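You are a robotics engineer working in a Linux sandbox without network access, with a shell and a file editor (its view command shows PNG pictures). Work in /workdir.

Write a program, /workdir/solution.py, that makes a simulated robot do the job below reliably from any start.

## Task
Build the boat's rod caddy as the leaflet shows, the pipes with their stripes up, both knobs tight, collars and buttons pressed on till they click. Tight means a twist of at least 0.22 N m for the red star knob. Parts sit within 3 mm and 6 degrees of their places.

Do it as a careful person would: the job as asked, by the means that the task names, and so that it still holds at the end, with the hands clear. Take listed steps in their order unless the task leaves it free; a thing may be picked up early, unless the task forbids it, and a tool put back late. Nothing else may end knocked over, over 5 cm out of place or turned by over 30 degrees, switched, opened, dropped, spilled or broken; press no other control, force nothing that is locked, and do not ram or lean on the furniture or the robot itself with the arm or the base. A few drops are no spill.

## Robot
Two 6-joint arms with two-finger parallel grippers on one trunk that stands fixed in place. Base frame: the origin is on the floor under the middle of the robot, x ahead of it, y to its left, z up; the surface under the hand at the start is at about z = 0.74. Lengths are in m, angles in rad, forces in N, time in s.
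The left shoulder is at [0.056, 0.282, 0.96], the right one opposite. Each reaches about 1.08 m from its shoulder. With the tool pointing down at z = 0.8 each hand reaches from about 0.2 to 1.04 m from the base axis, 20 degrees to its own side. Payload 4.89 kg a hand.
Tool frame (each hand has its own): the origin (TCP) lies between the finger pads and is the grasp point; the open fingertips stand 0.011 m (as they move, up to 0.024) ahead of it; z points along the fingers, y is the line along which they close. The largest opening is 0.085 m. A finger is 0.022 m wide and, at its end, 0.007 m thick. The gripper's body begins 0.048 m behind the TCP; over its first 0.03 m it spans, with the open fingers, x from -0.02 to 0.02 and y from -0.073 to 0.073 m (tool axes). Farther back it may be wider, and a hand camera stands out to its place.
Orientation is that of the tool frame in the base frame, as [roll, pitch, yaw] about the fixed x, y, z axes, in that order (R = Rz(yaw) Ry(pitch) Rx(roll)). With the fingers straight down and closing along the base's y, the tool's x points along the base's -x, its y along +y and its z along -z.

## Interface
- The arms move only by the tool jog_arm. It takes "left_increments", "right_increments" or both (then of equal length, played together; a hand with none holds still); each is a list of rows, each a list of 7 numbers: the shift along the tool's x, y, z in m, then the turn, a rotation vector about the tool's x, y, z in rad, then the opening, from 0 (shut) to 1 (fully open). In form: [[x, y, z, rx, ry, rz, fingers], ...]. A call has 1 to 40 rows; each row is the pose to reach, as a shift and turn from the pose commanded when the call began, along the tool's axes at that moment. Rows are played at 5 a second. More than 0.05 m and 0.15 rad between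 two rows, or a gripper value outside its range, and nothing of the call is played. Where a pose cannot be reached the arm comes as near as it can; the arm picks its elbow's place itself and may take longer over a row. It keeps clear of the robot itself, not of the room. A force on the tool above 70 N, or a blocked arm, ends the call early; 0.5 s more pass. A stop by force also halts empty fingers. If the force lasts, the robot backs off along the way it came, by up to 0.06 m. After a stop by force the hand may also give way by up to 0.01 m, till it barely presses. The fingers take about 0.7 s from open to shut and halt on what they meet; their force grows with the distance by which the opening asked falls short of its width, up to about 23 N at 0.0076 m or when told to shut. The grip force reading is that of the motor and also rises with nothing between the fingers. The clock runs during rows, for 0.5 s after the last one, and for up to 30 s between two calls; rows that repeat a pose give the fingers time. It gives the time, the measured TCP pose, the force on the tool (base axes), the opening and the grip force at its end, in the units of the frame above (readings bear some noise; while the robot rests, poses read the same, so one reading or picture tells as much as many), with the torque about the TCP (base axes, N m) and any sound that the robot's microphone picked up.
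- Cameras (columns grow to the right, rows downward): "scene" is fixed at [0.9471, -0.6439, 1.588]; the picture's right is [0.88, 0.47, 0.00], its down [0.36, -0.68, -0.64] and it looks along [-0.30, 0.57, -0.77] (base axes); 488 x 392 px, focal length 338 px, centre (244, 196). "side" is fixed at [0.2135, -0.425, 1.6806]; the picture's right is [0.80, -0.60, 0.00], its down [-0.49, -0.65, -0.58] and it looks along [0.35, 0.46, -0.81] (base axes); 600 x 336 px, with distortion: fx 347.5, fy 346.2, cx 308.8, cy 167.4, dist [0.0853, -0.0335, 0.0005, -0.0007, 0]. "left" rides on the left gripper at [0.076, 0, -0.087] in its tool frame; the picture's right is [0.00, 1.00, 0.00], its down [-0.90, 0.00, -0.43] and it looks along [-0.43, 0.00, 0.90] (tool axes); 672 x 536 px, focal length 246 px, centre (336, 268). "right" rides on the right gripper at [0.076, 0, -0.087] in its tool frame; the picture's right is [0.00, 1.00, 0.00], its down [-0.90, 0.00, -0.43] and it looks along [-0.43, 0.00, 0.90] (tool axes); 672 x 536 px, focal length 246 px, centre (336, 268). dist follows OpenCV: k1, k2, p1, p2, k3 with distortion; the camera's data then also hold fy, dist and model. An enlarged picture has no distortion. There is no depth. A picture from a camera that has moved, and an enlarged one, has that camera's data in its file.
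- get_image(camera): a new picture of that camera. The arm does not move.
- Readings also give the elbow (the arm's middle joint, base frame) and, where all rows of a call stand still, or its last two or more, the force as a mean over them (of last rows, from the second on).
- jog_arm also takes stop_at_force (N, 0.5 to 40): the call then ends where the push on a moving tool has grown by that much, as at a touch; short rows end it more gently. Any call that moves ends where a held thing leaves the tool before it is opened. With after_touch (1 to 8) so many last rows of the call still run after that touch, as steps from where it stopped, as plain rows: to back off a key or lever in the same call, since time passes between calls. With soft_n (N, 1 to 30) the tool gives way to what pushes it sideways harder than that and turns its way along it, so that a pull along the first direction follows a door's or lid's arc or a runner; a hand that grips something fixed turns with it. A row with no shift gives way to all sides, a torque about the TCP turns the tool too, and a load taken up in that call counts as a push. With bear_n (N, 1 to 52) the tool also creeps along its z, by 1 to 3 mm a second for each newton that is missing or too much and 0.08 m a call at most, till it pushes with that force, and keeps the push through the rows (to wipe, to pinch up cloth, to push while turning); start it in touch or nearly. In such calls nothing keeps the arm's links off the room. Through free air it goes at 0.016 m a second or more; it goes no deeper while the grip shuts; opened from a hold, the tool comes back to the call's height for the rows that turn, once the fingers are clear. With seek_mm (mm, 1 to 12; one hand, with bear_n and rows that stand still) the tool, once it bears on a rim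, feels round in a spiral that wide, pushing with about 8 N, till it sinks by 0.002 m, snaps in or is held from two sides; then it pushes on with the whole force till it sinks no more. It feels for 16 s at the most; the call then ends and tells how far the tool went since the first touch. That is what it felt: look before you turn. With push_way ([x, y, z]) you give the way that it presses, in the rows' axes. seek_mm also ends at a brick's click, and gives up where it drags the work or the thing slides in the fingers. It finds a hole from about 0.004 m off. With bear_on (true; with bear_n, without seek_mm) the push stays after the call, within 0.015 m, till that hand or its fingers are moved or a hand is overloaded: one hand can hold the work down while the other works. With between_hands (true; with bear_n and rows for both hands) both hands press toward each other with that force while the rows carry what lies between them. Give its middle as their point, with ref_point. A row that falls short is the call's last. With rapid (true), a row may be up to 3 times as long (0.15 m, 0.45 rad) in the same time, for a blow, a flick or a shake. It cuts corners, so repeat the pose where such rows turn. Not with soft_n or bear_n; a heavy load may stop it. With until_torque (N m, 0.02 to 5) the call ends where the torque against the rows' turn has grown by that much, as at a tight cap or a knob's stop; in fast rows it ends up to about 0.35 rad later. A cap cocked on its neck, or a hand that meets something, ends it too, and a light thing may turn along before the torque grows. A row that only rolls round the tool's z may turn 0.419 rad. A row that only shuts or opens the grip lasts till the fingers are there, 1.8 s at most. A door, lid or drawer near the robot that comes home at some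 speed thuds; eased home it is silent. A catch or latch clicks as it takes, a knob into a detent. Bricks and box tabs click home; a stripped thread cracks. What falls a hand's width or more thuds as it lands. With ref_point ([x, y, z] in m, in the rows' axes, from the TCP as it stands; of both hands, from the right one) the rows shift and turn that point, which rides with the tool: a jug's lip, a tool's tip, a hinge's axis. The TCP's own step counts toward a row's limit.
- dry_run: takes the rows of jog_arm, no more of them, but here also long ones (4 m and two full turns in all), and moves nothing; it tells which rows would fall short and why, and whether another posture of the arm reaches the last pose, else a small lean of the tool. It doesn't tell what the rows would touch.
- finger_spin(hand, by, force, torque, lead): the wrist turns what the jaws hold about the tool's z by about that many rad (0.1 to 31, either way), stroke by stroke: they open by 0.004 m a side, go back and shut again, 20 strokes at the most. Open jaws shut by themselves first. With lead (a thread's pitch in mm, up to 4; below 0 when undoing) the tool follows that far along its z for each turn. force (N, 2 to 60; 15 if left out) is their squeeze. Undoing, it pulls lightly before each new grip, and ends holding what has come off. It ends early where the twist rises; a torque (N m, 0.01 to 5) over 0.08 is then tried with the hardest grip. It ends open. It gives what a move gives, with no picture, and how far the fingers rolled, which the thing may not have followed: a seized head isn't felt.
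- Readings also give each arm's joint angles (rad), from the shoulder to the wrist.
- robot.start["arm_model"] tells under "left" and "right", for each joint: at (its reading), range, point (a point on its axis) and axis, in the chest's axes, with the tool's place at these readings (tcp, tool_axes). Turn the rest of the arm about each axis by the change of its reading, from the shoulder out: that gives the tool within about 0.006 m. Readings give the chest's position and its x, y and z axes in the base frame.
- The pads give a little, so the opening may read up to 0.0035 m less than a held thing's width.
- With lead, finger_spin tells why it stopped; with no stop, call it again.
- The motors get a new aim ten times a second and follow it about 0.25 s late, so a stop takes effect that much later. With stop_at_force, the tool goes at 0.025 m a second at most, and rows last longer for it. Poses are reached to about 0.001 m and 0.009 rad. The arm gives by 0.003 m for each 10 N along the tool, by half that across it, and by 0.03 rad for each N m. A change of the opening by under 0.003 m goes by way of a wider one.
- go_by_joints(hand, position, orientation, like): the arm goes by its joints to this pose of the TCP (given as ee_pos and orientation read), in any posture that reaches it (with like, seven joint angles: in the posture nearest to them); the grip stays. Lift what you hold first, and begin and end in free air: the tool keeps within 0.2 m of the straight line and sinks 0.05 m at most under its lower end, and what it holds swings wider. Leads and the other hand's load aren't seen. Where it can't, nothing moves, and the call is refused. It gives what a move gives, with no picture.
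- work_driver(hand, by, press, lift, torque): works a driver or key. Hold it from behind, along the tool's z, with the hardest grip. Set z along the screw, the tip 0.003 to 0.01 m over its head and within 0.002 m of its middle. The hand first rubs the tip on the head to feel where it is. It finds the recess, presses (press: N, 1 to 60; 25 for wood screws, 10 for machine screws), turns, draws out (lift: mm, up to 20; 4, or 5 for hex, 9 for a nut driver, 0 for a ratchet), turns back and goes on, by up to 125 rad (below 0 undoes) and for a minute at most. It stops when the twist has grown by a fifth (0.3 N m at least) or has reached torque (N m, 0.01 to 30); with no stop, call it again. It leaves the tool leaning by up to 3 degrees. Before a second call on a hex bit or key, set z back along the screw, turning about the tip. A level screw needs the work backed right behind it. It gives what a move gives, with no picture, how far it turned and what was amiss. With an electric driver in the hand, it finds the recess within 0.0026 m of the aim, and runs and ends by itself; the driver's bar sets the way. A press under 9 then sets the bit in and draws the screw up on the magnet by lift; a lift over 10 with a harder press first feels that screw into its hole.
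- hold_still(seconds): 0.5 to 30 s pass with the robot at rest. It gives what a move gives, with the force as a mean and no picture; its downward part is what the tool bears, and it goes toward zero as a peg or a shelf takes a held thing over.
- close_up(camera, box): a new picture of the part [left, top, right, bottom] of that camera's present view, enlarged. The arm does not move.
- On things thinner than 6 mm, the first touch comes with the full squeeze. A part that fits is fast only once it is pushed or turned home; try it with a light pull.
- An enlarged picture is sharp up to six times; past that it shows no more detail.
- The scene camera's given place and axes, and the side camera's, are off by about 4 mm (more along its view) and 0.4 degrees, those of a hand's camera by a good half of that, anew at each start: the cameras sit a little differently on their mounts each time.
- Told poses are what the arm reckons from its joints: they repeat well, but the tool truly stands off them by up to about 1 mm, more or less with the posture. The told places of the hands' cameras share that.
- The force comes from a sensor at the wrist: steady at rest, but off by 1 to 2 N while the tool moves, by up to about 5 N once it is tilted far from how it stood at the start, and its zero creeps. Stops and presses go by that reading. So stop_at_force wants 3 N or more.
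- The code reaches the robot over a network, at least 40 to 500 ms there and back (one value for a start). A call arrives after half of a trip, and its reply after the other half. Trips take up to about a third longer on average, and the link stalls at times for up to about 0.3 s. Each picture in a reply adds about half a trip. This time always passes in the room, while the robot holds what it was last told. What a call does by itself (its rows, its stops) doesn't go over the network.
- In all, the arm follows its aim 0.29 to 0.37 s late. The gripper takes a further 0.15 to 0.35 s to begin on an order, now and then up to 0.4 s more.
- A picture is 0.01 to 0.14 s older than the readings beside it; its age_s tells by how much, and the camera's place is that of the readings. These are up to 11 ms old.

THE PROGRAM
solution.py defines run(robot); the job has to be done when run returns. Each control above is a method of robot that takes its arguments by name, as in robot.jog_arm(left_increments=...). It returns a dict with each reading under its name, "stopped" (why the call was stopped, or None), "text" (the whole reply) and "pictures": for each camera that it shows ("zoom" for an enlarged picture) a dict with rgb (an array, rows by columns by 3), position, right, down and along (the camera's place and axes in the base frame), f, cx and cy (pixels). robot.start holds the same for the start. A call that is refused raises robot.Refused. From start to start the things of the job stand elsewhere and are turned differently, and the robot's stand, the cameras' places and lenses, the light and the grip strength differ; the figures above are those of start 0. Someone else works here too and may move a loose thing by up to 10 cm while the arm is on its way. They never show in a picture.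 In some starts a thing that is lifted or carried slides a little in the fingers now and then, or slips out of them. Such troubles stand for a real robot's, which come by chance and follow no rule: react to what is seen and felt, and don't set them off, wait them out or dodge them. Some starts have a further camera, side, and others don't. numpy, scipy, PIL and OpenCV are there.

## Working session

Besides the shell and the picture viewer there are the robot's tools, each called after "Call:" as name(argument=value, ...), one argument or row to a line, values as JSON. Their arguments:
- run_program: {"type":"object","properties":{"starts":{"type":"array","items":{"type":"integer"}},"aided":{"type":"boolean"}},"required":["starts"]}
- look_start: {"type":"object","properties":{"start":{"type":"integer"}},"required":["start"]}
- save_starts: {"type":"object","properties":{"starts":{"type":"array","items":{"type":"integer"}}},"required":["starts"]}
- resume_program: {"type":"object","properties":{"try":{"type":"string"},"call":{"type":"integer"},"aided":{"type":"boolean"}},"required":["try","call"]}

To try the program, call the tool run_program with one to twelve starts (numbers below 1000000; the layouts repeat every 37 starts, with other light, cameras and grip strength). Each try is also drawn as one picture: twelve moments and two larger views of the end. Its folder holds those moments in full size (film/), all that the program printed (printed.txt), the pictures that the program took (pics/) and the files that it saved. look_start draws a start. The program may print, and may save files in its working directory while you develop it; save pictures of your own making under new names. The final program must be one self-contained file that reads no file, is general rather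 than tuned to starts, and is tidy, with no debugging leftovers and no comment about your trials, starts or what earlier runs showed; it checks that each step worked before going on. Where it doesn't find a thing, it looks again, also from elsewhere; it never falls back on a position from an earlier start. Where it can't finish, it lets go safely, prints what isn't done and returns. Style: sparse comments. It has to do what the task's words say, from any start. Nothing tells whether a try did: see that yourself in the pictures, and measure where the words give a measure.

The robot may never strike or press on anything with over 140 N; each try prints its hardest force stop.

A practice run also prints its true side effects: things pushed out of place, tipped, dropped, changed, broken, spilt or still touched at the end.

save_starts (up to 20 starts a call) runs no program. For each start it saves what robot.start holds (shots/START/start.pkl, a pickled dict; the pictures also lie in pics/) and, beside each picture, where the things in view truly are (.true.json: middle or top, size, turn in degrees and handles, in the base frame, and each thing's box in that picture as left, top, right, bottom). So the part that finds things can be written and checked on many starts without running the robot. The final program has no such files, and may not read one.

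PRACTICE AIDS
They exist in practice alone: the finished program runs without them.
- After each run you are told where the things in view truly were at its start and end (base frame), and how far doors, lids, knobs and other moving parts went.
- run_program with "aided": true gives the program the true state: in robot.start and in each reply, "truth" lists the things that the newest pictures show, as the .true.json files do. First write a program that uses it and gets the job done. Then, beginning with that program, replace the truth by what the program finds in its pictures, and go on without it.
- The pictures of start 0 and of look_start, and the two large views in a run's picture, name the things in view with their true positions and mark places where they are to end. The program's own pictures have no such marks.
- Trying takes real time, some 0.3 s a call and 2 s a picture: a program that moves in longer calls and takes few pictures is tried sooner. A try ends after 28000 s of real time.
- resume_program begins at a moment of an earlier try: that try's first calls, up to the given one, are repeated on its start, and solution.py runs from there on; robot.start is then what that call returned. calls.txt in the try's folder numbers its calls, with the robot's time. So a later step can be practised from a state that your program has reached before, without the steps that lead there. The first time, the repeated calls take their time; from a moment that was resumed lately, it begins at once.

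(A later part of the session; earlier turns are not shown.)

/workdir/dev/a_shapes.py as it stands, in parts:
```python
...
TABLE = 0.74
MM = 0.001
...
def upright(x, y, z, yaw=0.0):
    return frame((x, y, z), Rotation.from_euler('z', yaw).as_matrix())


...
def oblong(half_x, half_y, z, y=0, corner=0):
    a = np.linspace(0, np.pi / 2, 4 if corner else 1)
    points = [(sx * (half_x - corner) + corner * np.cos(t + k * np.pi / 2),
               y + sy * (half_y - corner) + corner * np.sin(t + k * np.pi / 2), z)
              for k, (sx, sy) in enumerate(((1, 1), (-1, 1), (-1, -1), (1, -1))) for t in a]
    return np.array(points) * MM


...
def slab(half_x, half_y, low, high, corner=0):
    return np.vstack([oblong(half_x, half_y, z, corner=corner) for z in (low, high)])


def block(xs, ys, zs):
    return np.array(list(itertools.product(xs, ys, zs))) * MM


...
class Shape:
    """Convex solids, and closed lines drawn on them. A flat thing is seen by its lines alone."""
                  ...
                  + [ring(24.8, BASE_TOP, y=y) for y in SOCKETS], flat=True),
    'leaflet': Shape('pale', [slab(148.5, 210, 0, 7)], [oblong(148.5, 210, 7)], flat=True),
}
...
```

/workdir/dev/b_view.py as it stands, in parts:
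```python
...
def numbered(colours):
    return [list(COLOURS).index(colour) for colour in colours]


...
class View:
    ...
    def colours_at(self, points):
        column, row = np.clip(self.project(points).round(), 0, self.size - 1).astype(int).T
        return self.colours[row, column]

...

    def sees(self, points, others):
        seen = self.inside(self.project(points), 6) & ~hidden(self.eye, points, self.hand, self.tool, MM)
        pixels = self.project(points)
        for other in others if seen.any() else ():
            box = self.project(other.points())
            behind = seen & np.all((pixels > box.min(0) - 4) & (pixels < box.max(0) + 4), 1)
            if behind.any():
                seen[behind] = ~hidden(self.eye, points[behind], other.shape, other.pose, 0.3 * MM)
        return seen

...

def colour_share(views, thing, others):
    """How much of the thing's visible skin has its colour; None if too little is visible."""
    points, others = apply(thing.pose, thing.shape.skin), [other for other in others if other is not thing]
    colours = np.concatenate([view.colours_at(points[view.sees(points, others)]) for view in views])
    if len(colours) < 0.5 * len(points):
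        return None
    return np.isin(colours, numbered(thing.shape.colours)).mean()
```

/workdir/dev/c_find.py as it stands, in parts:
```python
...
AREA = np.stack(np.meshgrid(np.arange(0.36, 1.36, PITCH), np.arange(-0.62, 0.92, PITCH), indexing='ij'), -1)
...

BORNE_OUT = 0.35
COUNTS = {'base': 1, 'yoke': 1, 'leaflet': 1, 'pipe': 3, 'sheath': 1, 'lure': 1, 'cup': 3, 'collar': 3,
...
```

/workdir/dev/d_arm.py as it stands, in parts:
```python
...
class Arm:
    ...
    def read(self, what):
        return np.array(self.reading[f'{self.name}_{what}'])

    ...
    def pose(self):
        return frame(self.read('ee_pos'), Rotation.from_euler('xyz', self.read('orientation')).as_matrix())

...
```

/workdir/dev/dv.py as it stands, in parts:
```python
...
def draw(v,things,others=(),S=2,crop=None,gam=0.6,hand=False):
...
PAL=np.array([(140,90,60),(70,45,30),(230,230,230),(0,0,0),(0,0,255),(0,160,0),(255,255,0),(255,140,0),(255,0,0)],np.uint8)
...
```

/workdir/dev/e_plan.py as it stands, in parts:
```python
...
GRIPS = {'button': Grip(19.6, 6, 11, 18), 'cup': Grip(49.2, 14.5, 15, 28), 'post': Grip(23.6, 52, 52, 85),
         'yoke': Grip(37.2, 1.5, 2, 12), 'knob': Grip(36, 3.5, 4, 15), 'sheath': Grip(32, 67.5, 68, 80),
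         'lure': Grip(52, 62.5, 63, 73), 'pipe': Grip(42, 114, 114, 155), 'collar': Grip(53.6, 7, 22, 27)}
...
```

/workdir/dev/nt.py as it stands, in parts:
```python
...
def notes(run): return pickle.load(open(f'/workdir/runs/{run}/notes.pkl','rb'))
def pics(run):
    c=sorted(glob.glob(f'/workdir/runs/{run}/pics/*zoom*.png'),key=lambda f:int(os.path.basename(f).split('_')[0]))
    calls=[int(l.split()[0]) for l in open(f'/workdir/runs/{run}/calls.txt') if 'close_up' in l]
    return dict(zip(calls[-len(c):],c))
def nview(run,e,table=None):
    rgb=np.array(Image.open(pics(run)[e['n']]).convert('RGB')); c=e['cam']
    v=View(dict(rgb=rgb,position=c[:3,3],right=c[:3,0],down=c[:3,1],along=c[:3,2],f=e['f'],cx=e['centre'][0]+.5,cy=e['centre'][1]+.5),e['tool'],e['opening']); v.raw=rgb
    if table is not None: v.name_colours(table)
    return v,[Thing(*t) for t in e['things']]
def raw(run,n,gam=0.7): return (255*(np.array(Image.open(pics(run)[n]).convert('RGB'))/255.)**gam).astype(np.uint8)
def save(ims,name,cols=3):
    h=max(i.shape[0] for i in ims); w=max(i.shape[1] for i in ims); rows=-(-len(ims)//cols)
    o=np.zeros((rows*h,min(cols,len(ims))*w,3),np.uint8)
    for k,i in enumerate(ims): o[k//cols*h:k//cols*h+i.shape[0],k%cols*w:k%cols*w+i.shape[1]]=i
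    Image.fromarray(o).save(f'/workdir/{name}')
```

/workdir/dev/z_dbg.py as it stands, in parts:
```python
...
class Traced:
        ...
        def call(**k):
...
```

Call:
run_program(
  starts=[1,2,3,5],
)

```text
start 1: the program ran to its end; ended at 918 s after 434 calls; force stops 0; side effects: none; picture: runs/016_start1/film.png
truly, at the start (base frame, m): blue butt cup middle [0.871, -0.198, 0.754], turned 101.0 degrees; white rod pipe middle [0.697, 0.404, 0.822], turned -1.0 degrees; blue butt cup middle [0.792, -0.319, 0.754], turned 105.0 degrees; white rod pipe middle [0.686, 0.478, 0.822], turned 130.0 degrees; blue butt cup middle [0.678, -0.324, 0.754], turned 6.0 degrees; white rod pipe middle [0.763, 0.423, 0.822], turned 55.0 degrees; black post middle [0.628, 0.028, 0.782], turned -175.0 degrees; black post middle [0.611, -0.116, 0.782], turned -26.0 degrees; holed yoke board middle [0.878, 0.216, 0.746], turned -89.0 degrees; green pliers sheath middle [0.636, -0.235, 0.78], turned -172.0 degrees; orange lure cup middle [0.793, -0.234, 0.776], turned 105.0 degrees; flared collar middle [0.627, 0.383, 0.753], turned -1.0 degrees; yellow leash button middle [0.614, 0.274, 0.749], turned 43.0 degrees; flared collar middle [0.825, 0.543, 0.753], turned -69.0 degrees; yellow leash button middle [0.813, 0.192, 0.749], turned 40.0 degrees; flared collar middle [0.597, 0.504, 0.753], turned 165.0 degrees
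truly, at the end (base frame, m): blue butt cup middle [0.72, 0.141, 0.764], turned 176.0 degrees; white rod pipe middle [0.719, 0.066, 0.837], turned -116.0 degrees; blue butt cup middle [0.72, 0.217, 0.764], turned 90.0 degrees; white rod pipe middle [0.72, 0.141, 0.837], turned -65.0 degrees; blue butt cup middle [0.719, 0.066, 0.764], turned 67.0 degrees; white rod pipe middle [0.72, 0.217, 0.837], turned -35.0 degrees; black post middle [0.719, -0.109, 0.804], turned -147.0 degrees; black post middle [0.719, 0.291, 0.804], turned -11.0 degrees; holed yoke board middle [0.719, 0.091, 0.853], turned -90.0 degrees; green pliers sheath middle [0.719, 0.011, 0.833], turned -90.0 degrees; orange lure cup middle [0.719, -0.044, 0.835], turned 179.0 degrees; flared collar middle [0.719, 0.066, 0.917], turned 179.0 degrees; yellow leash button middle [0.676, 0.179, 0.772], turned 87.0 degrees; flared collar middle [0.72, 0.141, 0.917], turned -159.0 degrees; yellow leash button middle [0.676, 0.029, 0.771], turned 25.0 degrees; flared collar middle [0.72, 0.217, 0.917], turned -165.0 degrees
Trouble: the post left the fingers

start 2: the program ran to its end; ended at 921 s after 435 calls; force stops 0; side effects: none; picture: runs/016_start2/film.png
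truly, at the start (base frame, m): blue butt cup middle [0.909, -0.195, 0.754], turned 63.0 degrees; white rod pipe middle [0.998, 0.451, 0.822], turned -56.0 degrees; blue butt cup middle [0.715, -0.065, 0.754], turned -72.0 degrees; white rod pipe middle [0.857, 0.557, 0.822], turned 123.0 degrees; blue butt cup middle [0.799, -0.238, 0.754], turned 73.0 degrees; white rod pipe middle [0.965, 0.531, 0.822], turned 93.0 degrees; black post middle [0.914, -0.113, 0.782], turned 149.0 degrees; black post middle [0.664, 0.051, 0.782], turned 87.0 degrees; holed yoke board middle [0.983, 0.144, 0.746], turned -95.0 degrees; green pliers sheath middle [0.989, -0.22, 0.78], turned -156.0 degrees; orange lure cup middle [0.829, -0.146, 0.776], turned -17.0 degrees; flared collar middle [0.72, 0.208, 0.753], turned 91.0 degrees; yellow leash button middle [0.728, 0.554, 0.749], turned -112.0 degrees; flared collar middle [0.753, 0.479, 0.753], turned 40.0 degrees; yellow leash button middle [0.87, 0.463, 0.749], turned 73.0 degrees; flared collar middle [0.7, 0.642, 0.753], turned 136.0 degrees
truly, at the end (base frame, m): blue butt cup middle [0.819, 0.117, 0.764], turned 168.0 degrees; white rod pipe middle [0.819, 0.116, 0.837], turned 4.0 degrees; blue butt cup middle [0.819, 0.192, 0.764], turned -56.0 degrees; white rod pipe middle [0.819, 0.192, 0.837], turned 108.0 degrees; blue butt cup middle [0.819, 0.267, 0.764], turned 148.0 degrees; white rod pipe middle [0.819, 0.267, 0.837], turned 33.0 degrees; black post middle [0.819, -0.059, 0.804], turned 149.0 degrees; black post middle [0.819, 0.341, 0.804], turned 117.0 degrees; holed yoke board middle [0.819, 0.141, 0.853], turned -90.0 degrees; green pliers sheath middle [0.819, 0.061, 0.833], turned -90.0 degrees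; orange lure cup middle [0.819, 0.006, 0.835], turned -1.0 degrees; flared collar middle [0.819, 0.267, 0.917], turned 1.0 degrees; yellow leash button middle [0.776, 0.229, 0.771], turned 158.0 degrees; flared collar middle [0.819, 0.116, 0.917], turned -51.0 degrees; yellow leash button middle [0.776, 0.154, 0.771], turned -16.0 degrees; flared collar middle [0.819, 0.192, 0.917], turned 1.0 degrees
Trouble: the cup is no longer there

start 3: the program ran to its end; ended at 958 s after 436 calls; force stops 0; side effects: none; picture: runs/016_start3/film.png
truly, at the start (base frame, m): blue butt cup middle [0.793, -0.243, 0.754], turned 3.0 degrees; white rod pipe middle [0.815, 0.617, 0.822], turned -176.0 degrees; blue butt cup middle [0.835, -0.077, 0.754], turned -66.0 degrees; white rod pipe middle [0.72, 0.58, 0.822], turned 160.0 degrees; blue butt cup middle [0.664, -0.302, 0.754], turned 14.0 degrees; white rod pipe middle [0.648, 0.664, 0.822], turned 70.0 degrees; black post middle [0.607, 0.03, 0.782], turned 51.0 degrees; black post middle [0.895, -0.15, 0.782], turned -81.0 degrees; holed yoke board middle [0.852, 0.202, 0.746], turned -91.0 degrees; green pliers sheath middle [0.601, -0.033, 0.78], turned -4.0 degrees; orange lure cup middle [0.744, -0.129, 0.776], turned -39.0 degrees; flared collar middle [0.7, 0.477, 0.753], turned -7.0 degrees; yellow leash button middle [0.591, 0.376, 0.749], turned 156.0 degrees; flared collar middle [0.801, 0.501, 0.753], turned -42.0 degrees; yellow leash button middle [0.624, 0.473, 0.749], turned 42.0 degrees; flared collar middle [0.637, 0.569, 0.753], turned -48.0 degrees
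truly, at the end (base frame, m): blue butt cup middle [0.719, 0.166, 0.764], turned 78.0 degrees; white rod pipe middle [0.719, 0.317, 0.837], turned 64.0 degrees; blue butt cup middle [0.719, 0.241, 0.764], turned -96.0 degrees; white rod pipe middle [0.72, 0.241, 0.837], turned 100.0 degrees; blue butt cup middle [0.719, 0.316, 0.764], turned 118.0 degrees; white rod pipe middle [0.719, 0.166, 0.837], turned -51.0 degrees; black post middle [0.719, 0.391, 0.804], turned 141.0 degrees; black post middle [0.719, -0.009, 0.804], turned -20.0 degrees; holed yoke board middle [0.719, 0.191, 0.853], turned -90.0 degrees; green pliers sheath middle [0.719, 0.112, 0.833], turned -90.0 degrees; orange lure cup middle [0.719, 0.056, 0.835], turned -25.0 degrees; flared collar middle [0.719, 0.166, 0.917], turned 172.0 degrees; yellow leash button middle [0.676, 0.129, 0.772], turned 126.0 degrees; flared collar middle [0.719, 0.317, 0.917], turned -13.0 degrees; yellow leash button middle [0.676, 0.279, 0.772], turned 42.0 degrees; flared collar middle [0.72, 0.241, 0.917], turned 132.0 degrees
Trouble: the fingers met something on the way to the button

start 5: the program ran to its end; ended at 1098 s after 480 calls; force stops 0; side effects: none; picture: runs/016_start5/film.png
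truly, at the start (base frame, m): blue butt cup middle [0.649, -0.191, 0.754], turned -21.0 degrees; white rod pipe middle [0.576, 0.137, 0.822], turned -179.0 degrees; blue butt cup middle [0.545, -0.318, 0.754], turned -66.0 degrees; white rod pipe middle [0.583, 0.203, 0.822], turned -61.0 degrees; blue butt cup middle [0.929, -0.2, 0.754], turned 86.0 degrees; white rod pipe middle [0.784, 0.472, 0.822], turned -77.0 degrees; black post middle [0.797, -0.265, 0.782], turned -123.0 degrees; black post middle [0.619, -0.01, 0.782], turned -54.0 degrees; holed yoke board middle [0.842, 0.112, 0.746], turned -90.0 degrees; green pliers sheath middle [0.934, -0.312, 0.78], turned 125.0 degrees; orange lure cup middle [0.643, -0.277, 0.776], turned 74.0 degrees; flared collar middle [0.642, 0.401, 0.753], turned -126.0 degrees; yellow leash button middle [0.64, 0.225, 0.749], turned -90.0 degrees; flared collar middle [0.656, 0.536, 0.753], turned -28.0 degrees; yellow leash button middle [0.585, 0.046, 0.749], turned -69.0 degrees; flared collar middle [0.817, 0.394, 0.753], turned -4.0 degrees
truly, at the end (base frame, m): blue butt cup middle [0.721, 0.141, 0.764], turned -8.0 degrees; white rod pipe middle [0.721, 0.141, 0.837], turned 137.0 degrees; blue butt cup middle [0.721, 0.067, 0.764], turned -81.0 degrees; white rod pipe middle [0.72, 0.067, 0.837], turned 0.0 degrees; blue butt cup middle [0.721, 0.216, 0.764], turned 161.0 degrees; white rod pipe middle [0.72, 0.216, 0.837], turned 178.0 degrees; black post middle [0.72, 0.291, 0.804], turned -64.0 degrees; black post middle [0.72, -0.109, 0.804], turned -70.0 degrees; holed yoke board middle [0.721, 0.091, 0.853], turned -90.0 degrees; green pliers sheath middle [0.72, 0.01, 0.833], turned -90.0 degrees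; orange lure cup middle [0.722, -0.044, 0.835], turned 149.0 degrees; flared collar middle [0.72, 0.216, 0.917], turned -82.0 degrees; yellow leash button middle [0.677, 0.179, 0.771], turned -120.0 degrees; flared collar middle [0.721, 0.141, 0.917], turned 17.0 degrees; yellow leash button middle [0.677, 0.029, 0.771], turned -10.0 degrees; flared collar middle [0.72, 0.067, 0.917], turned -93.0 degrees
Trouble: the button is no longer there
Trouble: a lure is no longer there
```

```bash
cd /workdir
for s in 1 2 3 5; do echo "--- $s $(stat -c %y runs/016_start$s/state_2[5-9].pkl runs/016_start$s/notes.pkl | cut -c12-19 | tr '\n' ' ')"; grep -E "RESULT (False|True False)|gone|lacking \{.+\}|relocate" runs/016_start$s/log.txt; grep -c heard runs/016_start$s/trace.txt; grep heard runs/016_start$s/trace.txt | sed 's/^\([0-9]*\) .*heard/\1/' | cut -c1-30 | tr '\n' ';'; echo; done; grep tighten runs/016_start1/log.txt | cut -c1-130
```

```text
--- 1 10:30:10 10:57:27 
#134 gone post [ 0.67 -0.03  0.9 ]
#163    RESULT True False
#243    RESULT False True
#312    RESULT False True
#403    RESULT False True
7
40: snap ;56: snap ;72: snap stopped in row 16 (le;126: thud stopped in row 14 (r;401: snap ;415: snap ;430: snap ;
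--- 2 10:30:03 10:56:24 
#145    RESULT True False
#244    RESULT False True
#313    RESULT False True
6
39: snap ;55: snap stopped in row 17 (le;71: snap stopped in row 17 (le;401: snap ;416: snap ;431: snap ;
--- 3 10:30:09 10:57:19 
#40 gone lure [ 0.74 -0.12  0.74]
#150    RESULT True False
#249    RESULT False True
#317    RESULT False True
6
52: snap ;67: snap ;83: snap ;404: snap ;419: snap ;432: snap ;
--- 5 10:30:10 11:01:20 
#59 relocate button [0.64 0.22] [0.62 0.28] left 5.7613
#266    RESULT False True
#266 relocate knob [ 0.86 -0.15] [0.58 0.31] right 0.853
#348    RESULT False True
#449    RESULT False True
6
39: snap ;56: snap stopped in row 17 (le;93: snap ;447: snap ;461: snap ;476: snap ;
#229    tighten -2.1562 2.1726 0.02 [-0.03 -0.12  0.19] [-0.3  0.   0.1] 0.0352
#230    tighten -2.1412 2.1556 0.02 [ 0.04 -0.07  0.15] [-0.2 -0.5 -0.1] 0.0352
#231    tighten -2.1262 2.1416 0.02 [-0.04 -0.04  0.15] [ 0.1 -0.4  0.1] 0.0352
#232    tighten -2.1112 2.1276 0.02 [-0.09 -0.06  0.22] [-0.5 -0.1  0.1] 0.0352
#233    tighten -2.0962 2.1106 0.02 [ 0.04 -0.11  0.18] [-1.6 -0.6  1. ] 0.0352
#234    tighten -2.0812 2.0976 0.02 [-0.02  0.06  0.17] [ 0.1 -0.5  0.4] 0.0352
#235    tighten -2.0662 2.0816 0.02 [-0.06 -0.04  0.2 ] [0.3 0.  0.4] 0.0352
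#236    tighten -2.0512 2.0686 0.02 [ 0.12 -0.15  0.14] [0.3 0.4 0.3] 0.0352
#237    tighten -2.0362 2.0546 0.02 [-0.02 -0.11  0.26] [ 0.6 -0.3  0.1] 0.0352
#238    tighten -2.0212 2.0386 0.02 [ 0.17 -0.08  0.19] [ 0.9 -0.1  0.3] 0.0352
#239    tighten -2.0062 2.0206 0.02 [ 0.07 -0.08  0.25] [0.5 0.2 0.4] 0.0352
#240    tighten -1.9912 2.0086 0.02 [ 0.01 -0.03  0.22] [-2.  -0.7  1.6] 0.0352
#298    tighten -2.0503 2.3196 0.0 [0.08 0.14 0.12] [ 0.8 -0.2  0.2] 0.0352
#299    tighten -2.0353 2.3076 0.0 [-0.03  0.08  0.14] [0.4 0.  0.6] 0.0352
#300    tighten -2.0203 2.2936 0.0 [0.03 0.11 0.14] [ 0.8 -0.3  0.2] 0.0352
#301    tighten -2.0053 2.2756 0.0 [ 0.   -0.14  0.2 ] [-0.2  0.2 -0.1] 0.0352
#302    tighten -1.9903 2.2636 0.0 [-0.03  0.04  0.17] [0.3 0.3 0. ] 0.0352
#303    tighten -1.9753 2.2486 0.0 [-0.04  0.11  0.18] [ 1.3  0.4 -0.8] 0.0352
#304    tighten -1.9603 2.2336 0.0 [-0.19 -0.09  0.21] [ 0.1  2.  -1. ] 0.0352
#305    tighten -1.9453 2.2146 0.0 [-0.11  0.14  0.24] [ 1.7 -0.1  0. ] 0.0352
#306    tighten -1.9303 2.2026 0.0 [0.07 0.09 0.16] [-1.9 -0.1  1.6] 0.0352
#307    tighten -1.9153 2.1906 0.0 [-0.11  0.19  0.19] [-1.2 -0.6  1.2] 0.0352
#308    tighten -1.9003 2.1726 0.0 [-0.13  0.25  0.22] [-3.   0.   0.1] 0.0352
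#309    tighten -1.8853 2.1606 0.0 [-0.23  0.39  0.18] [-3.2  0.   0.6] 0.0352
```

```bash
cd /workdir; sed -n '218,230p;241,243p' runs/016_start1/trace.txt | cut -c1-250; for s in 2 3 5; do grep tighten runs/016_start$s/log.txt | sed 's/.*tighten//; s/\[/ /g; s/\]/ /g' | awk '{printf "%s ", $6} NR%12==0{print ""}'; done
```

```text
218 t463.4 jog_arm l {'until_torque': 0.12} n14 [ 0.    0.    0.   -0.    0.    5.65 31.  ] -> [720.6 291.9 885.7] F[1.4, 2.5, 0.2] M[-0.01, -0.19, 0.06] w0.0348 g13.3 
219 t465.2 jog_arm l  n2 [ 0. -0.  0.  0.  0. -0. 43.] -> [720.6 292.  885.8] F[-0.9, -0.4, -0.1] M[0.03, -0.16, 0.02] w0.0433 g0.1 
220 t468.7 jog_arm l  n14 [ 0.   -0.    0.   -0.   -0.   -5.65 43.  ] -> [720.4 291.2 886.9] F[-0.4, 0.1, 0.3] M[-0.04, -0.1, 0.01] w0.0433 g0.1 
221 t469.6 jog_arm l  n1 [-0.    0.01  1.12  0.    0.   -0.   43.  ] -> [720.4 291.  885.7] F[-0.5, 0.3, 0.4] M[-0.07, -0.1, 0.02] w0.0433 g0.0 
222 t471.1 jog_arm l  n2 [ 0. -0.  0.  0.  0. -0. 31.] -> [720.4 291.3 885.8] F[-0.4, 0.3, 0.4] M[-0.02, -0.08, 0.02] w0.0352 g14.5 
223 t472.5 jog_arm l {'until_torque': 0.12} n14 [ 0.   -0.    0.   -0.    0.    5.65 31.  ] -> [719.6 291.1 885.8] F[-1.0, 0.0, 1.7] M[-0.06, 0.03, -0.07] w0.0352 g14.6 stopped in row 4 (left hand): the torque grew by the amount asked; the commanded 
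224 t474.0 jog_arm l  n2 [-0.  0.  0.  0. -0. -0. 43.] -> [719.6 291.1 885.8] F[0.1, 0.3, 0.5] M[-0.05, 0.0, 0.03] w0.0437 g0.1 
225 t475.1 jog_arm l  n2 [-0.    0.    0.    0.   -0.   -0.63 43.  ] -> [719.7 291.1 885.9] F[0.0, 0.5, 0.0] M[-0.08, -0.04, 0.03] w0.0437 g0.1 
226 t476.0 jog_arm l  n1 [ 0. -0.  0. -0.  0. -0. 43.] -> [719.7 291.1 885.8] F[0.3, 0.3, 0.0] M[-0.06, 0.0, 0.02] w0.0437 g0.2 
227 t478.2 jog_arm l  n2 [ 0. -0.  0. -0.  0. -0.  0.] -> [719.9 291.4 886.1] F[0.2, -0.2, 0.3] M[0.01, 0.01, 0.02] w0.0352 g37.6 
228 t480.9 jog_arm l {'until_torque': 0.2} n35 [ 0.  -0.   0.  -0.  -0.   1.2  0. ] -> [719.8 291.3 886. ] F[-0.5, 0.2, 0.1] M[-0.05, -0.13, -0.14] w0.0352 g37.7 stopped in row 5 (left hand): the torque grew by the amount asked; the commanded pose is
229 t482.2 jog_arm l  n3 [-0.    0.    0.    0.   -0.    0.02  0.  ] -> [719.8 291.3 886. ] F[-0.3, 0.0, 0.1] M[-0.03, -0.12, 0.19] w0.0352 g37.5 
230 t483.6 jog_arm l  n3 [-0.    0.    0.    0.   -0.    0.02  0.  ] -> [719.8 291.3 886. ] F[-0.2, -0.5, -0.1] M[0.04, -0.07, 0.15] w0.0352 g37.7 
241 t498.1 jog_arm l  n2 [-0.   0.   0.  -0.   0.  -0.  44.2] -> [719.7 291.2 886. ] F[-0.1, 0.5, 0.2] M[-0.1, -0.05, 0.02] w0.044 g0.1 
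242 t499.8 jog_arm l  n5 [ -0.09  -0.02 -47.27  -0.    -0.     0.    44.2 ] -> [719.7 291.2 933.6] F[0.0, 0.1, -0.2] M[-0.03, -0.03, 0.02] w0.044 g0.1 
243 tNone close_up l {'camera': 'left'} 
0.22 0.17 0.04 0.07 0.11 0.23 0.03 0.23 0.05 0.22 0.13 0.01 
0.17 0.15 0.18 0.16 0.11 0.17 0.21 0.23 0.21 0.16 0.25 0.27 
0.11 0.11 0.13 0.13 0.08 0.07 0.08 0.12 0.12 0.21 0.11 0.14 
0.2 0.09 0.17 0.19 0.19 0.16 0.16 0.15 0.29 0.25 0.3 0.21 
0.18 0.17 0.17 0.2 0.08 0.22 0.11 0.09 0.07 0.21 0.17 0.16 
0.1 0.13 0.11 0.11 0.02 0.07 0.14 0.09 0.09 0.16 0.1 0.08 
```

```bash
cd /workdir; sed -n '121,127p' runs/016_start1/trace.txt | cut -c1-250; grep -B9 -A1 "RESULT True False" runs/016_start[123]/log.txt | grep -E "==|seated|lowered" | cut -c1-150; echo; sed -n '28,32p' runs/016_start3/trace.txt | cut -c1-250;  grep -E "^#(2[6-9]|3[0-9]|40) " runs/016_start3/log.txt | cut -c1-150; grep -E "^#(5[0-9]|[67][0-9]|8[0-5]) " runs/016_start5/log.txt | cut -c1-150
```

```text
121 tNone close_up r {'camera': 'right'} 
122 t253.9 jog_arm r  n2 [-3.13  0.18 27.13 -0.   -0.    0.01 36.6 ] -> [628.   27.6 855.1] F[0.3, 0.3, 0.0] M[-0.05, 0.05, 0.0] w0.0366 g0.0 
123 t256.4 jog_arm r {'stop_at_force': 6} n9 [-5.23  0.   37.18  0.    0.    0.   36.6 ] -> [627.7  28.1 817.4] F[0.7, 0.1, -0.4] M[-0.01, 0.11, 0.0] w0.0366 g0.1 
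124 t258.3 jog_arm r  n2 [-0.  0. -0.  0.  0.  0.  0.] -> [627.8  28.1 817.6] F[0.1, 0.3, -0.4] M[-0.05, 0.02, -0.01] w0.0241 g37.4 
125 t259.6 jog_arm r  n3 [  1.67   0.   -11.88   0.     0.     0.     0.  ] -> [627.5  28.  829.1] F[-0.2, 0.2, -0.7] M[-0.03, -0.01, -0.03] w0.0241 g37.6 
126 t262.9 jog_arm r  n19 [ -73.52 -134.59 -143.89    0.03   -0.     -0.26    0.  ] -> [670.6 -34.7 979.3] F[0.3, 0.5, 0.0] M[-0.09, 0.03, -0.01] w0.0 g31.2 heard: thud stopped in row 14 (right hand): the held thing left the tool; the commanded pose 
127 t264.4 jog_arm r  n2 [-0.  0.  0.  0. -0. -0. 12.] -> [669.9 -33.3 979.3] F[0.0, 0.0, 0.3] M[0.01, 0.0, -0.03] w0.0118 g0.0 
runs/016_start1/log.txt-#147 == post 200 left cost 2.79 [ 0.61 -0.12  0.82 -0.52 -0.14] [-0.27 -0.14]
runs/016_start1/log.txt-#160    lowered 1.2 [1.  1.5 4.6] [-0.02 -0.29  0.01] False False
runs/016_start1/log.txt-#163    seated q=0.93 d=[ 0.51  0.35 -3.11  4.01 -0.17 -0.  ]
runs/016_start2/log.txt-#132 == post -200 right cost 2.82 [ 0.91 -0.11  0.82  0.26  0.14] [0.26 0.14]
runs/016_start2/log.txt-#142    lowered 0.1 [4.4 1.3 0.6] [0.   0.03 0.01] False False
runs/016_start2/log.txt-#145    seated q=0.78 d=[ 0.67  0.03 -2.64  1.18  2.84 -0.  ]
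runs/016_start3/log.txt-#134 == post -200 right cost 2.81 [ 0.89 -0.15  0.82  0.26  0.14] [1.31 0.14]
runs/016_start3/log.txt-#147    lowered 0.3 [0.3 0.2 2.7] [-0.05  0.09 -0.01] False False
runs/016_start3/log.txt-#150    seated q=0.84 d=[ 0.71 -0.56 -2.41 -0.35  3.85  0.  ]

28 t73.8 jog_arm l  n25 [-208.91 -677.38  334.36    0.      0.      0.52   32.6 ] -> [659.3 -96.9 815.1] F[0.3, 0.1, -0.2] M[-0.02, 0.04, 0.02] w0.0331 g0.0 
29 tNone close_up l {'camera': 'left'} 
30 t75.4 jog_arm l  n2 [ 1.59  0.64 27.1   0.    0.    0.   32.6 ] -> [659.3 -96.8 796.6] F[-1.5, 0.5, 16.1] M[0.26, -0.34, 0.05] w0.0341 g1.6 
31 t76.6 jog_arm l  n2 [ 1.53  0.51  8.6   0.01  0.    0.   32.6 ] -> [658.8 -96.9 795.5] F[-3.6, 0.5, 29.0] M[0.49, -0.64, 0.09] w0.0348 g2.5 
32 t77.8 jog_arm l {'stop_at_force': 6} n5 [-0.    0.   17.66  0.    0.   -0.   32.6 ] -> [659.9 -96.9 796.2] F[-0.4, 0.1, 3.9] M[0.09, -0.11, 0.02] w0.0336 g0.4 stopped in row 2 (left hand): the force on the tool changed by as much as was asked; the
#26 mounts [-0.29  1.2  -2.71  1.88  4.65 -3.23] [-0.94 -1.49 -1.1  -1.59  2.14 -3.94]
#26 lacking {}
#26 checkpoint t 48.9
#26 == button -62.5 left cost 1.41 [ 0.66 -0.1   0.77 -0.52  0.  ] [-0.26  0.  ]
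#29    above q=0.95 d=[-1.41  0.03  0.    0.    0.    0.  ]
#40    caddy q=1.0 d=[-0.32  0.19  0.26  0.    0.   -1.27]
#40 gone lure [ 0.74 -0.12  0.74]
#40 lacking {}
#40 checkpoint t 90.8
#40 == button -62.5 left cost 1.27 [0.59 0.38 0.77 0.26 0.  ] [-0.26  0.  ]
#51    caddy q=0.98 d=[-0.58 -1.22  0.02  0.    0.    0.97]
#51    held q=0.88 d=[-0.68 -1.12 -0.34 -1.82 -2.91  0.  ]
#54    settled [ 0.38  0.42  0.84 -4.83  2.06  0.03]
#55    lowered 4.1 [-1.6  0.9  7. ] [0.05 0.07 0.  ] False False
#56    pressed -1.6347 [0.1 1.  2. ] True
#59    caddy q=1.0 d=[0.13 0.23 0.14 0.   0.   0.01]
#59    seated q=0.95 d=[ 0.62  0.06 -1.1  -0.21  0.49  0.  ]
#59    RESULT True True
#59 checkpoint t 140.8
#59 relocate button [0.64 0.22] [0.62 0.28] left 5.7613
#61    above q=1.0 d=[ 0.49 -1.01  0.    0.    0.    0.  ]
#64    gripped 0.02 36.7 [-0.1   0.31 -0.69 -0.62 -0.51  0.35]
#67    held q=0.78 d=[-1.16  0.81 -0.24 -0.69  0.5   0.  ]
#69    lowered 3.9 [-0.2  0.5  0.3] [ 0.01 -0.01  0.05] True True
#71 checkpoint t 168.7
#71 == button 87.5 left cost 1.63 [ 0.61  0.28  0.77 -1.05  0.14] [-2.62  0.14]
#73    above q=0.02 d=[ 2.6  -5.48  0.    0.    0.    0.  ]
#81    caddy q=0.97 d=[ 0.45 -0.01  0.19  0.    0.   -0.56]
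#81 lacking {}
#81 checkpoint t 192.8
#81 == button 87.5 left cost 1.42 [0.56 0.36 0.77 0.26 0.14] [-2.62  0.14]
#83    above q=0.97 d=[-0.16 -0.68  0.    0.    0.    0.  ]
```

```bash
cd /workdir; grep -E "^#(11[0-9]|12[0-9]|13[0-9]) " runs/016_start1/log.txt | cut -c1-150; python3 - <<'E'
exec(open('/workdir/dev/nt.py').read())
save([raw('016_start3',29),raw('016_start1',130)],'m.png')
print(list(pics('016_start1'))[28:40])
E
cat > solution.py <<'E'
import numpy as np
def run(robot):
    tot=0
    def t(a,n,**k):
        r=robot.jog_arm(left_increments=[[0,0,0,0,0,a*(i+1)/n,0] for i in range(n)],**k)
        print(round(r['left_orientation'][2],3),r['left_moment'],r['left_wrist_force'],r['left_grip_width'],[l for l in r['text'].split('\n') if l.startswith('heard')],(r['stopped'] or '')[:30],k,flush=True)
        return r
    for T in (0.2,0.25,0.3,0.35,0.4,0.45,0.5):
        t(0.6,30,until_torque=T)
        t(0.04,2)
    for k in range(16):
        r=t(0.1,2)
        if 'crack' in r['text']: break
    for k in range(5): t(-0.1,2)
E
```

```text
#112    caddy q=0.93 d=[-1.    1.38  0.6   0.    0.    0.41]
#112    held q=0.86 d=[ 0.54  0.65 -0.25  0.95  0.64  0.  ]
#115    settled [ 0.56 -0.41  0.06 -0.04 -3.36 -0.  ]
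#116    lowered 1.0 [-0.4  0.2  2. ] [-0.06 -0.02 -0.02] False False
#119    caddy q=0.94 d=[ 0.12  0.25  0.17  0.    0.   -0.2 ]
#119    seated q=0.92 d=[ 0.52 -0.67 -0.71  1.1  -1.18  0.  ]
#119    RESULT True True
#119 checkpoint t 246.4
#119 == post -200 right cost 2.80 [ 0.63  0.03  0.82 -0.   -0.14] [ 0.26 -0.14]
#121    above q=0.87 d=[ 0.51 -0.57  0.    0.    0.    0.  ]
#124    gripped 0.0241 37.4 [-0.44  0.57 -0.21  0.1  -4.63  3.56]
#134    caddy q=0.73 d=[ 0.93 -1.59  0.27  0.    0.    1.74]
#134 gone post [ 0.67 -0.03  0.9 ]
#134 lacking {}
#134 checkpoint t 273.2
#134 == post -200 right cost 2.79 [ 0.63  0.03  0.82 -0.    0.14] [0.26 0.14]
#136    above q=0.89 d=[ 0.29 -0.88  0.    0.    0.    0.  ]
#139    gripped 0.0229 37.8 [ 0.4  -0.31 -0.01  5.37  1.62 -1.58]
[112, 119, 121, 130, 132, 134, 136, 142, 147, 150, 156, 163]
```

View /workdir/m.png

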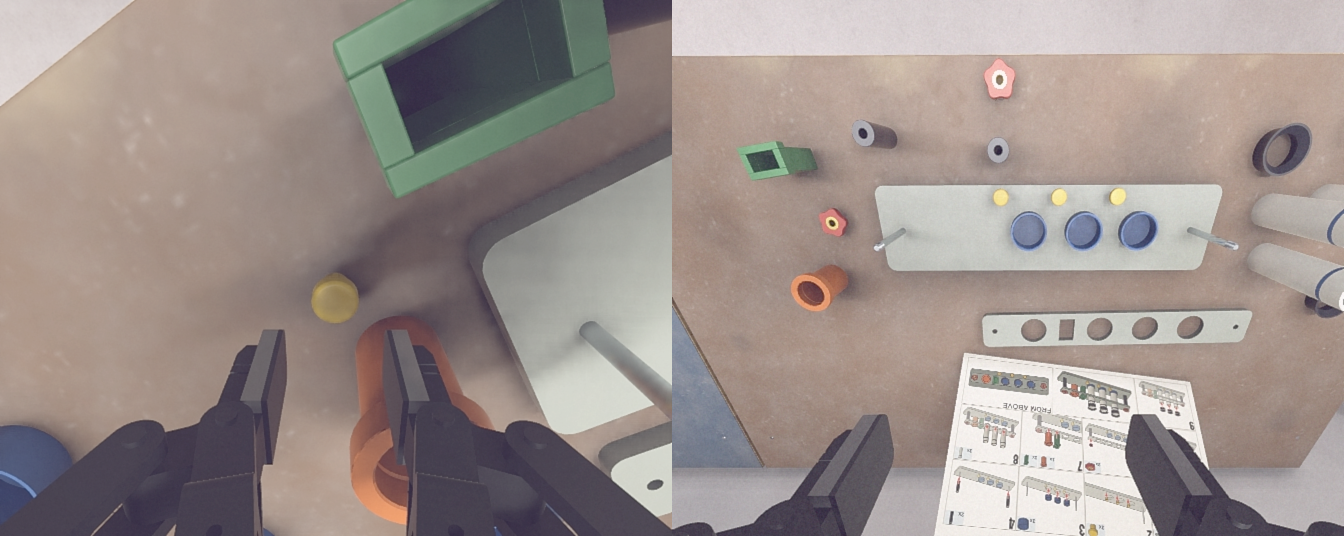

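Call:
resume_program(
  try="runs/016_start1",
  call=227,
)

```text
start 1: the program ran to its end; ended at 558 s after 35 calls; force stops 0; side effects: caddy knob0 is still touched; picture: runs/017_start1/film.png
truly, at the start (base frame, m): blue butt cup middle [0.871, -0.198, 0.754], turned 101.0 degrees; white rod pipe middle [0.697, 0.404, 0.822], turned -1.0 degrees; blue butt cup middle [0.792, -0.319, 0.754], turned 105.0 degrees; white rod pipe middle [0.686, 0.478, 0.822], turned 130.0 degrees; blue butt cup middle [0.678, -0.324, 0.754], turned 6.0 degrees; white rod pipe middle [0.763, 0.423, 0.822], turned 55.0 degrees; black post middle [0.628, 0.028, 0.782], turned -175.0 degrees; black post middle [0.611, -0.116, 0.782], turned -26.0 degrees; holed yoke board middle [0.878, 0.216, 0.746], turned -89.0 degrees; green pliers sheath middle [0.636, -0.235, 0.78], turned -172.0 degrees; orange lure cup middle [0.793, -0.234, 0.776], turned 105.0 degrees; flared collar middle [0.627, 0.383, 0.753], turned -1.0 degrees; yellow leash button middle [0.614, 0.274, 0.749], turned 43.0 degrees; flared collar middle [0.825, 0.543, 0.753], turned -69.0 degrees; yellow leash button middle [0.813, 0.192, 0.749], turned 40.0 degrees; flared collar middle [0.597, 0.504, 0.753], turned 165.0 degrees
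truly, at the end (base frame, m): blue butt cup middle [0.72, 0.142, 0.764], turned 176.0 degrees; white rod pipe middle [0.697, 0.404, 0.822], turned -1.0 degrees; blue butt cup middle [0.719, 0.216, 0.764], turned 90.0 degrees; white rod pipe middle [0.686, 0.478, 0.822], turned 130.0 degrees; blue butt cup middle [0.72, 0.067, 0.764], turned 67.0 degrees; white rod pipe middle [0.763, 0.423, 0.822], turned 55.0 degrees; black post middle [0.719, -0.108, 0.804], turned -147.0 degrees; black post middle [0.719, 0.292, 0.804], turned -11.0 degrees; holed yoke board middle [0.72, 0.092, 0.853], turned -90.0 degrees; green pliers sheath middle [0.636, -0.235, 0.78], turned -172.0 degrees; orange lure cup middle [0.793, -0.234, 0.776], turned 105.0 degrees; flared collar middle [0.627, 0.383, 0.753], turned -1.0 degrees; yellow leash button middle [0.676, 0.179, 0.772], turned 87.0 degrees; flared collar middle [0.825, 0.543, 0.753], turned -69.0 degrees; yellow leash button middle [0.677, 0.029, 0.771], turned 26.0 degrees; flared collar middle [0.597, 0.504, 0.753], turned 165.0 degrees
-0.946 [0.02, 0.02, -0.14] [1.6, 0.9, 0.1] 0.0352 [] stopped in row 8 (left hand):  {'until_torque': 0.2}
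-0.976 [-0.16, 0.08, 0.19] [1.0, 0.1, -0.4] 0.0352 []  {}
-1.269 [0.01, -0.16, -0.24] [0.7, 0.9, 0.8] 0.0352 [] stopped in row 16 (left hand): {'until_torque': 0.25}
-1.29 [-0.07, 0.14, 0.39] [-0.6, -0.6, 1.8] 0.0352 []  {}
-1.822 [-0.26, -0.05, 0.17] [-3.3, 1.3, 2.3] 0.0344 [] stopped in row 28 (left hand): {'until_torque': 0.3}
-1.834 [0.1, 0.06, 0.69] [1.2, -0.7, -0.1] 0.0344 []  {}
-2.445 [-0.11, -0.1, 0.56] [-1.9, 0.4, 1.9] 0.034 []  {'until_torque': 0.35}
-2.478 [-0.25, -0.06, 0.64] [0.6, 0.1, 0.0] 0.0344 []  {}
-3.079 [-0.29, -0.02, 0.69] [0.6, 0.6, 0.4] 0.0344 []  {'until_torque': 0.4}
-3.121 [0.01, -0.08, 0.71] [-0.2, 0.1, 0.9] 0.0348 []  {}
2.561 [-0.19, 0.08, 0.63] [-1.2, -0.2, 1.8] 0.0352 []  {'until_torque': 0.45}
2.52 [0.16, -0.07, 0.43] [-2.6, -0.6, 0.5] 0.0352 []  {}
1.916 [-0.06, -0.12, 0.54] [1.8, 0.1, 0.3] 0.0352 []  {'until_torque': 0.5}
1.881 [-0.08, -0.02, 0.49] [0.9, 0.6, 0.1] 0.0352 []  {}
1.77 [0.15, -0.35, 0.22] [0.3, 0.2, -2.4] 0.0348 []  {}
1.675 [-0.09, 0.03, 0.4] [-0.6, -0.3, -1.5] 0.0344 []  {}
1.588 [-0.06, 0.09, 0.82] [-1.6, 0.4, 0.4] 0.0344 []  {}
1.48 [-0.09, -0.18, 0.66] [-1.6, 0.1, -0.6] 0.0352 []  {}
1.382 [-0.09, -0.29, 0.51] [-1.7, 0.1, -0.5] 0.0352 []  {}
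1.274 [-0.07, -0.07, 0.43] [-1.7, 0.2, 0.4] 0.0352 []  {}
1.171 [-0.04, 0.16, 0.18] [-0.1, 0.1, -1.1] 0.0344 []  {}
1.087 [-0.03, -0.18, 0.64] [-0.3, 0.2, -2.4] 0.034 []  {}
0.986 [-0.06, -0.11, 0.66] [-0.2, -0.3, -1.2] 0.0348 []  {}
0.874 [0.14, 0.13, 0.38] [1.8, 0.1, 0.0] 0.0352 []  {}
0.779 [-0.11, -0.07, 0.49] [-1.2, 0.2, 1.4] 0.0352 []  {}
0.677 [-0.02, 0.01, 0.34] [0.1, 0.2, 0.2] 0.0348 []  {}
0.579 [-0.02, -0.22, 0.47] [0.3, -0.2, 0.4] 0.0344 []  {}
0.487 [0.01, -0.05, 0.81] [-0.9, 1.2, 1.1] 0.0348 []  {}
0.38 [-0.16, -0.14, 0.61] [0.3, -0.5, 0.4] 0.0352 []  {}
0.277 [-0.03, -0.08, 0.52] [0.3, 0.6, 0.4] 0.0352 []  {}
0.346 [0.19, -0.02, -0.37] [-0.5, 0.3, 0.5] 0.0352 []  {}
0.454 [-0.11, -0.19, -0.27] [-0.5, 0.0, 0.5] 0.0348 []  {}
0.55 [-0.07, -0.06, -0.51] [-0.3, 0.8, 0.3] 0.034 []  {}
0.639 [0.02, -0.11, -0.75] [0.4, 0.0, 0.3] 0.0348 []  {}
0.745 [0.01, 0.09, -0.54] [-0.4, 1.0, 0.7] 0.0352 []  {}
```

```bash
cd /workdir
python3 - <<'E'
exec(open('/workdir/dev/nt.py').read())
import time
def stranger(view, things, table, spot):
    near = (np.linalg.norm(AREA - spot, axis=2) < 0.17) & (table > 0.015)
    points = np.c_[AREA[near], np.full(near.sum(), TABLE)]
    odd = np.zeros(near.shape, np.uint8)
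    odd[near] = view.sees(points, things) & (view.colours_at(points) > 1)
    return [int(cv2.erode(odd, np.ones((k, k))).sum()) for k in (3,4,5,6)]
for s in (1,2,3,5):
    r=f'016_start{s}'; st=pickle.load(open(f'runs/{r}/state_26.pkl','rb')); tr=open(f'runs/{r}/trace.txt').read().split('\n')
    t0=time.time(); N=0
    for e in notes(r):
        if e['tag'] in('above','held'):
            arm=0 if 'left' in tr[e['n']-1] else 1
            v,T=nview(r,e,st['arms'][arm][3]); k=stranger(v,T,st['table'],e['tool'][:2,3]); N+=1
            if k[1]: print(s,e['n'],e['tag'],k)
    print(N,time.time()-t0)
E
```

```text
39 5.384466886520386
2 108 above [77, 51, 29, 11]
39 5.189951419830322
3 136 above [51, 30, 17, 6]
39 5.914744853973389
5 73 above [7, 2, 0, 0]
45 6.569823980331421
```

```bash
cd /workdir; python3 - <<'E'
exec(open('/workdir/dev/nt.py').read())
ims=[]
for s,n in ((3,29),(3,136),(2,108)):
    r=f'016_start{s}'; st=pickle.load(open(f'runs/{r}/state_26.pkl','rb')); tr=open(f'runs/{r}/trace.txt').read().split('\n')
    e=[e for e in notes(r) if e['n']==n][0]; arm=0 if 'left' in tr[n-1] else 1
    v,T=nview(r,e,st['arms'][arm][3])
    im=draw(v,T,S=1,hand=True); c=PAL[v.colours]
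    ims.append(cv2.resize(np.vstack([im,c]),None,fx=.62,fy=.62,interpolation=cv2.INTER_AREA))
    if n==29: print([(t.kind,t.pose[:2,3].round(3)) for t in T if t.kind=='lure'])
save(ims,'m.png')
E
```

```text
[('lure', array([ 0.74, -0.13]))]
```

View /workdir/m.png

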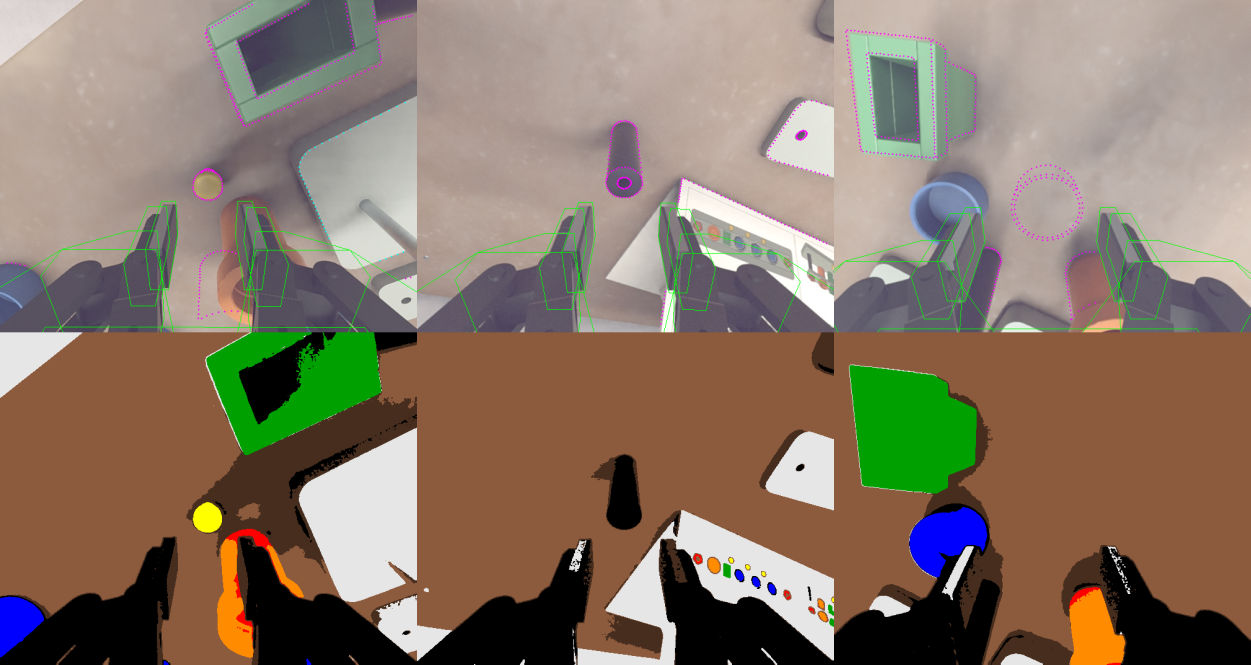

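```bash
cd /workdir; python3 - <<'E'
def sub(f,a,b,n=1):
    s=open(f).read(); assert a in s,(f,a); open(f,'w').write(s.replace(a,b,n))
sub('dev/a_shapes.py',"""    'leaflet': Shape('pale', [slab(148.5, 210, 0, 7)], [oblong(148.5, 210, 7)], flat=True),""",
"""    'leaflet': Shape('pale', [slab(148.5, 210, 0, 7),
                              np.vstack([oblong(148.5, 210, 0), block((-60,), (-210, 210), (-147,))])],
                     [oblong(148.5, 210, 7)], flat=True),""")
sub('dev/b_view.py',"def sees(self, points, others):","def sees(self, points, others, margin=0.3 * MM):")
sub('dev/b_view.py',"""            behind = seen & np.all((pixels > box.min(0) - 4) & (pixels < box.max(0) + 4), 1)""","""            slack = 4 + 5000 * margin
            behind = seen & np.all((pixels > box.min(0) - slack) & (pixels < box.max(0) + slack), 1)""")
sub('dev/b_view.py',"other.shape, other.pose, 0.3 * MM)","other.shape, other.pose, margin)")
sub('dev/b_view.py','''def colour_share(views, thing, others):''','''def colour_share(views, thing, others, least=0.5):''')
sub('dev/b_view.py','''    if len(colours) < 0.5 * len(points):''','''    if len(colours) < max(least * len(points), 5):''')
sub('dev/c_find.py','''BORNE_OUT = 0.35''','''def changed(view, things, loose, table):
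    """Whether a loose thing has left its place in the view, or one that is not known stands near the hand."""
    for thing in loose:
        share = colour_share([view], thing, things, 0.1)
        if share is not None and share < 0.2:
            return True
    near = (np.linalg.norm(AREA - view.tool[:2, 3], axis=2) < 0.17) & (table > 0.015)
    points = np.c_[AREA[near], np.full(near.sum(), TABLE)]
    colours = np.zeros(near.shape, np.uint8)
    colours[near] = view.colours_at(points) * view.sees(points, things, 4 * MM)
    return any(cv2.erode(np.isin(colours, numbered(names.split())).astype(np.uint8), np.ones((size, size))).any()
               for names, size in (('pale black', 4), ('blue green yellow orange red', 2)))


BORNE_OUT = 0.35''')
E
python3 - <<'E'
exec(open('/workdir/dev/nt.py').read())
for s in (1,2,3,5):
    r=f'016_start{s}'; st=pickle.load(open(f'runs/{r}/state_26.pkl','rb')); tr=open(f'runs/{r}/trace.txt').read().split('\n')
    for e in notes(r):
        if e['tag'] in('above','held'):
            arm=0 if 'left' in tr[e['n']-1] else 1
            v,T=nview(r,e,st['arms'][arm][3]); L=[t for t in T if t.kind in GRIPS and t.pose[2,3]<.7415]
            a,b=changed(v,T,L,st['table']),changed(v,T,[],st['table'])
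            if a: print(s,e['n'],e['tag'],b,e['tool'][:3,3],[(t.kind,t.pose[:2,3],round(c,2)) for t in L if (c:=colour_share([v],t,T,0.1)) is not None and c<.4])
E
```

```text
2 108 above True [ 0.91 -0.19  0.82] [('cup', array([ 0.9 , -0.19]), np.float64(0.0))]
3 29 above True [ 0.66 -0.1   0.82] [('lure', array([ 0.74, -0.13]), np.float64(0.38))]
5 73 above True [0.61 0.28 0.81] [('button', array([0.62, 0.28]), np.float64(0.0))]
5 129 above False [ 0.65 -0.19  0.83] [('lure', array([ 0.64, -0.28]), np.float64(0.17))]
```

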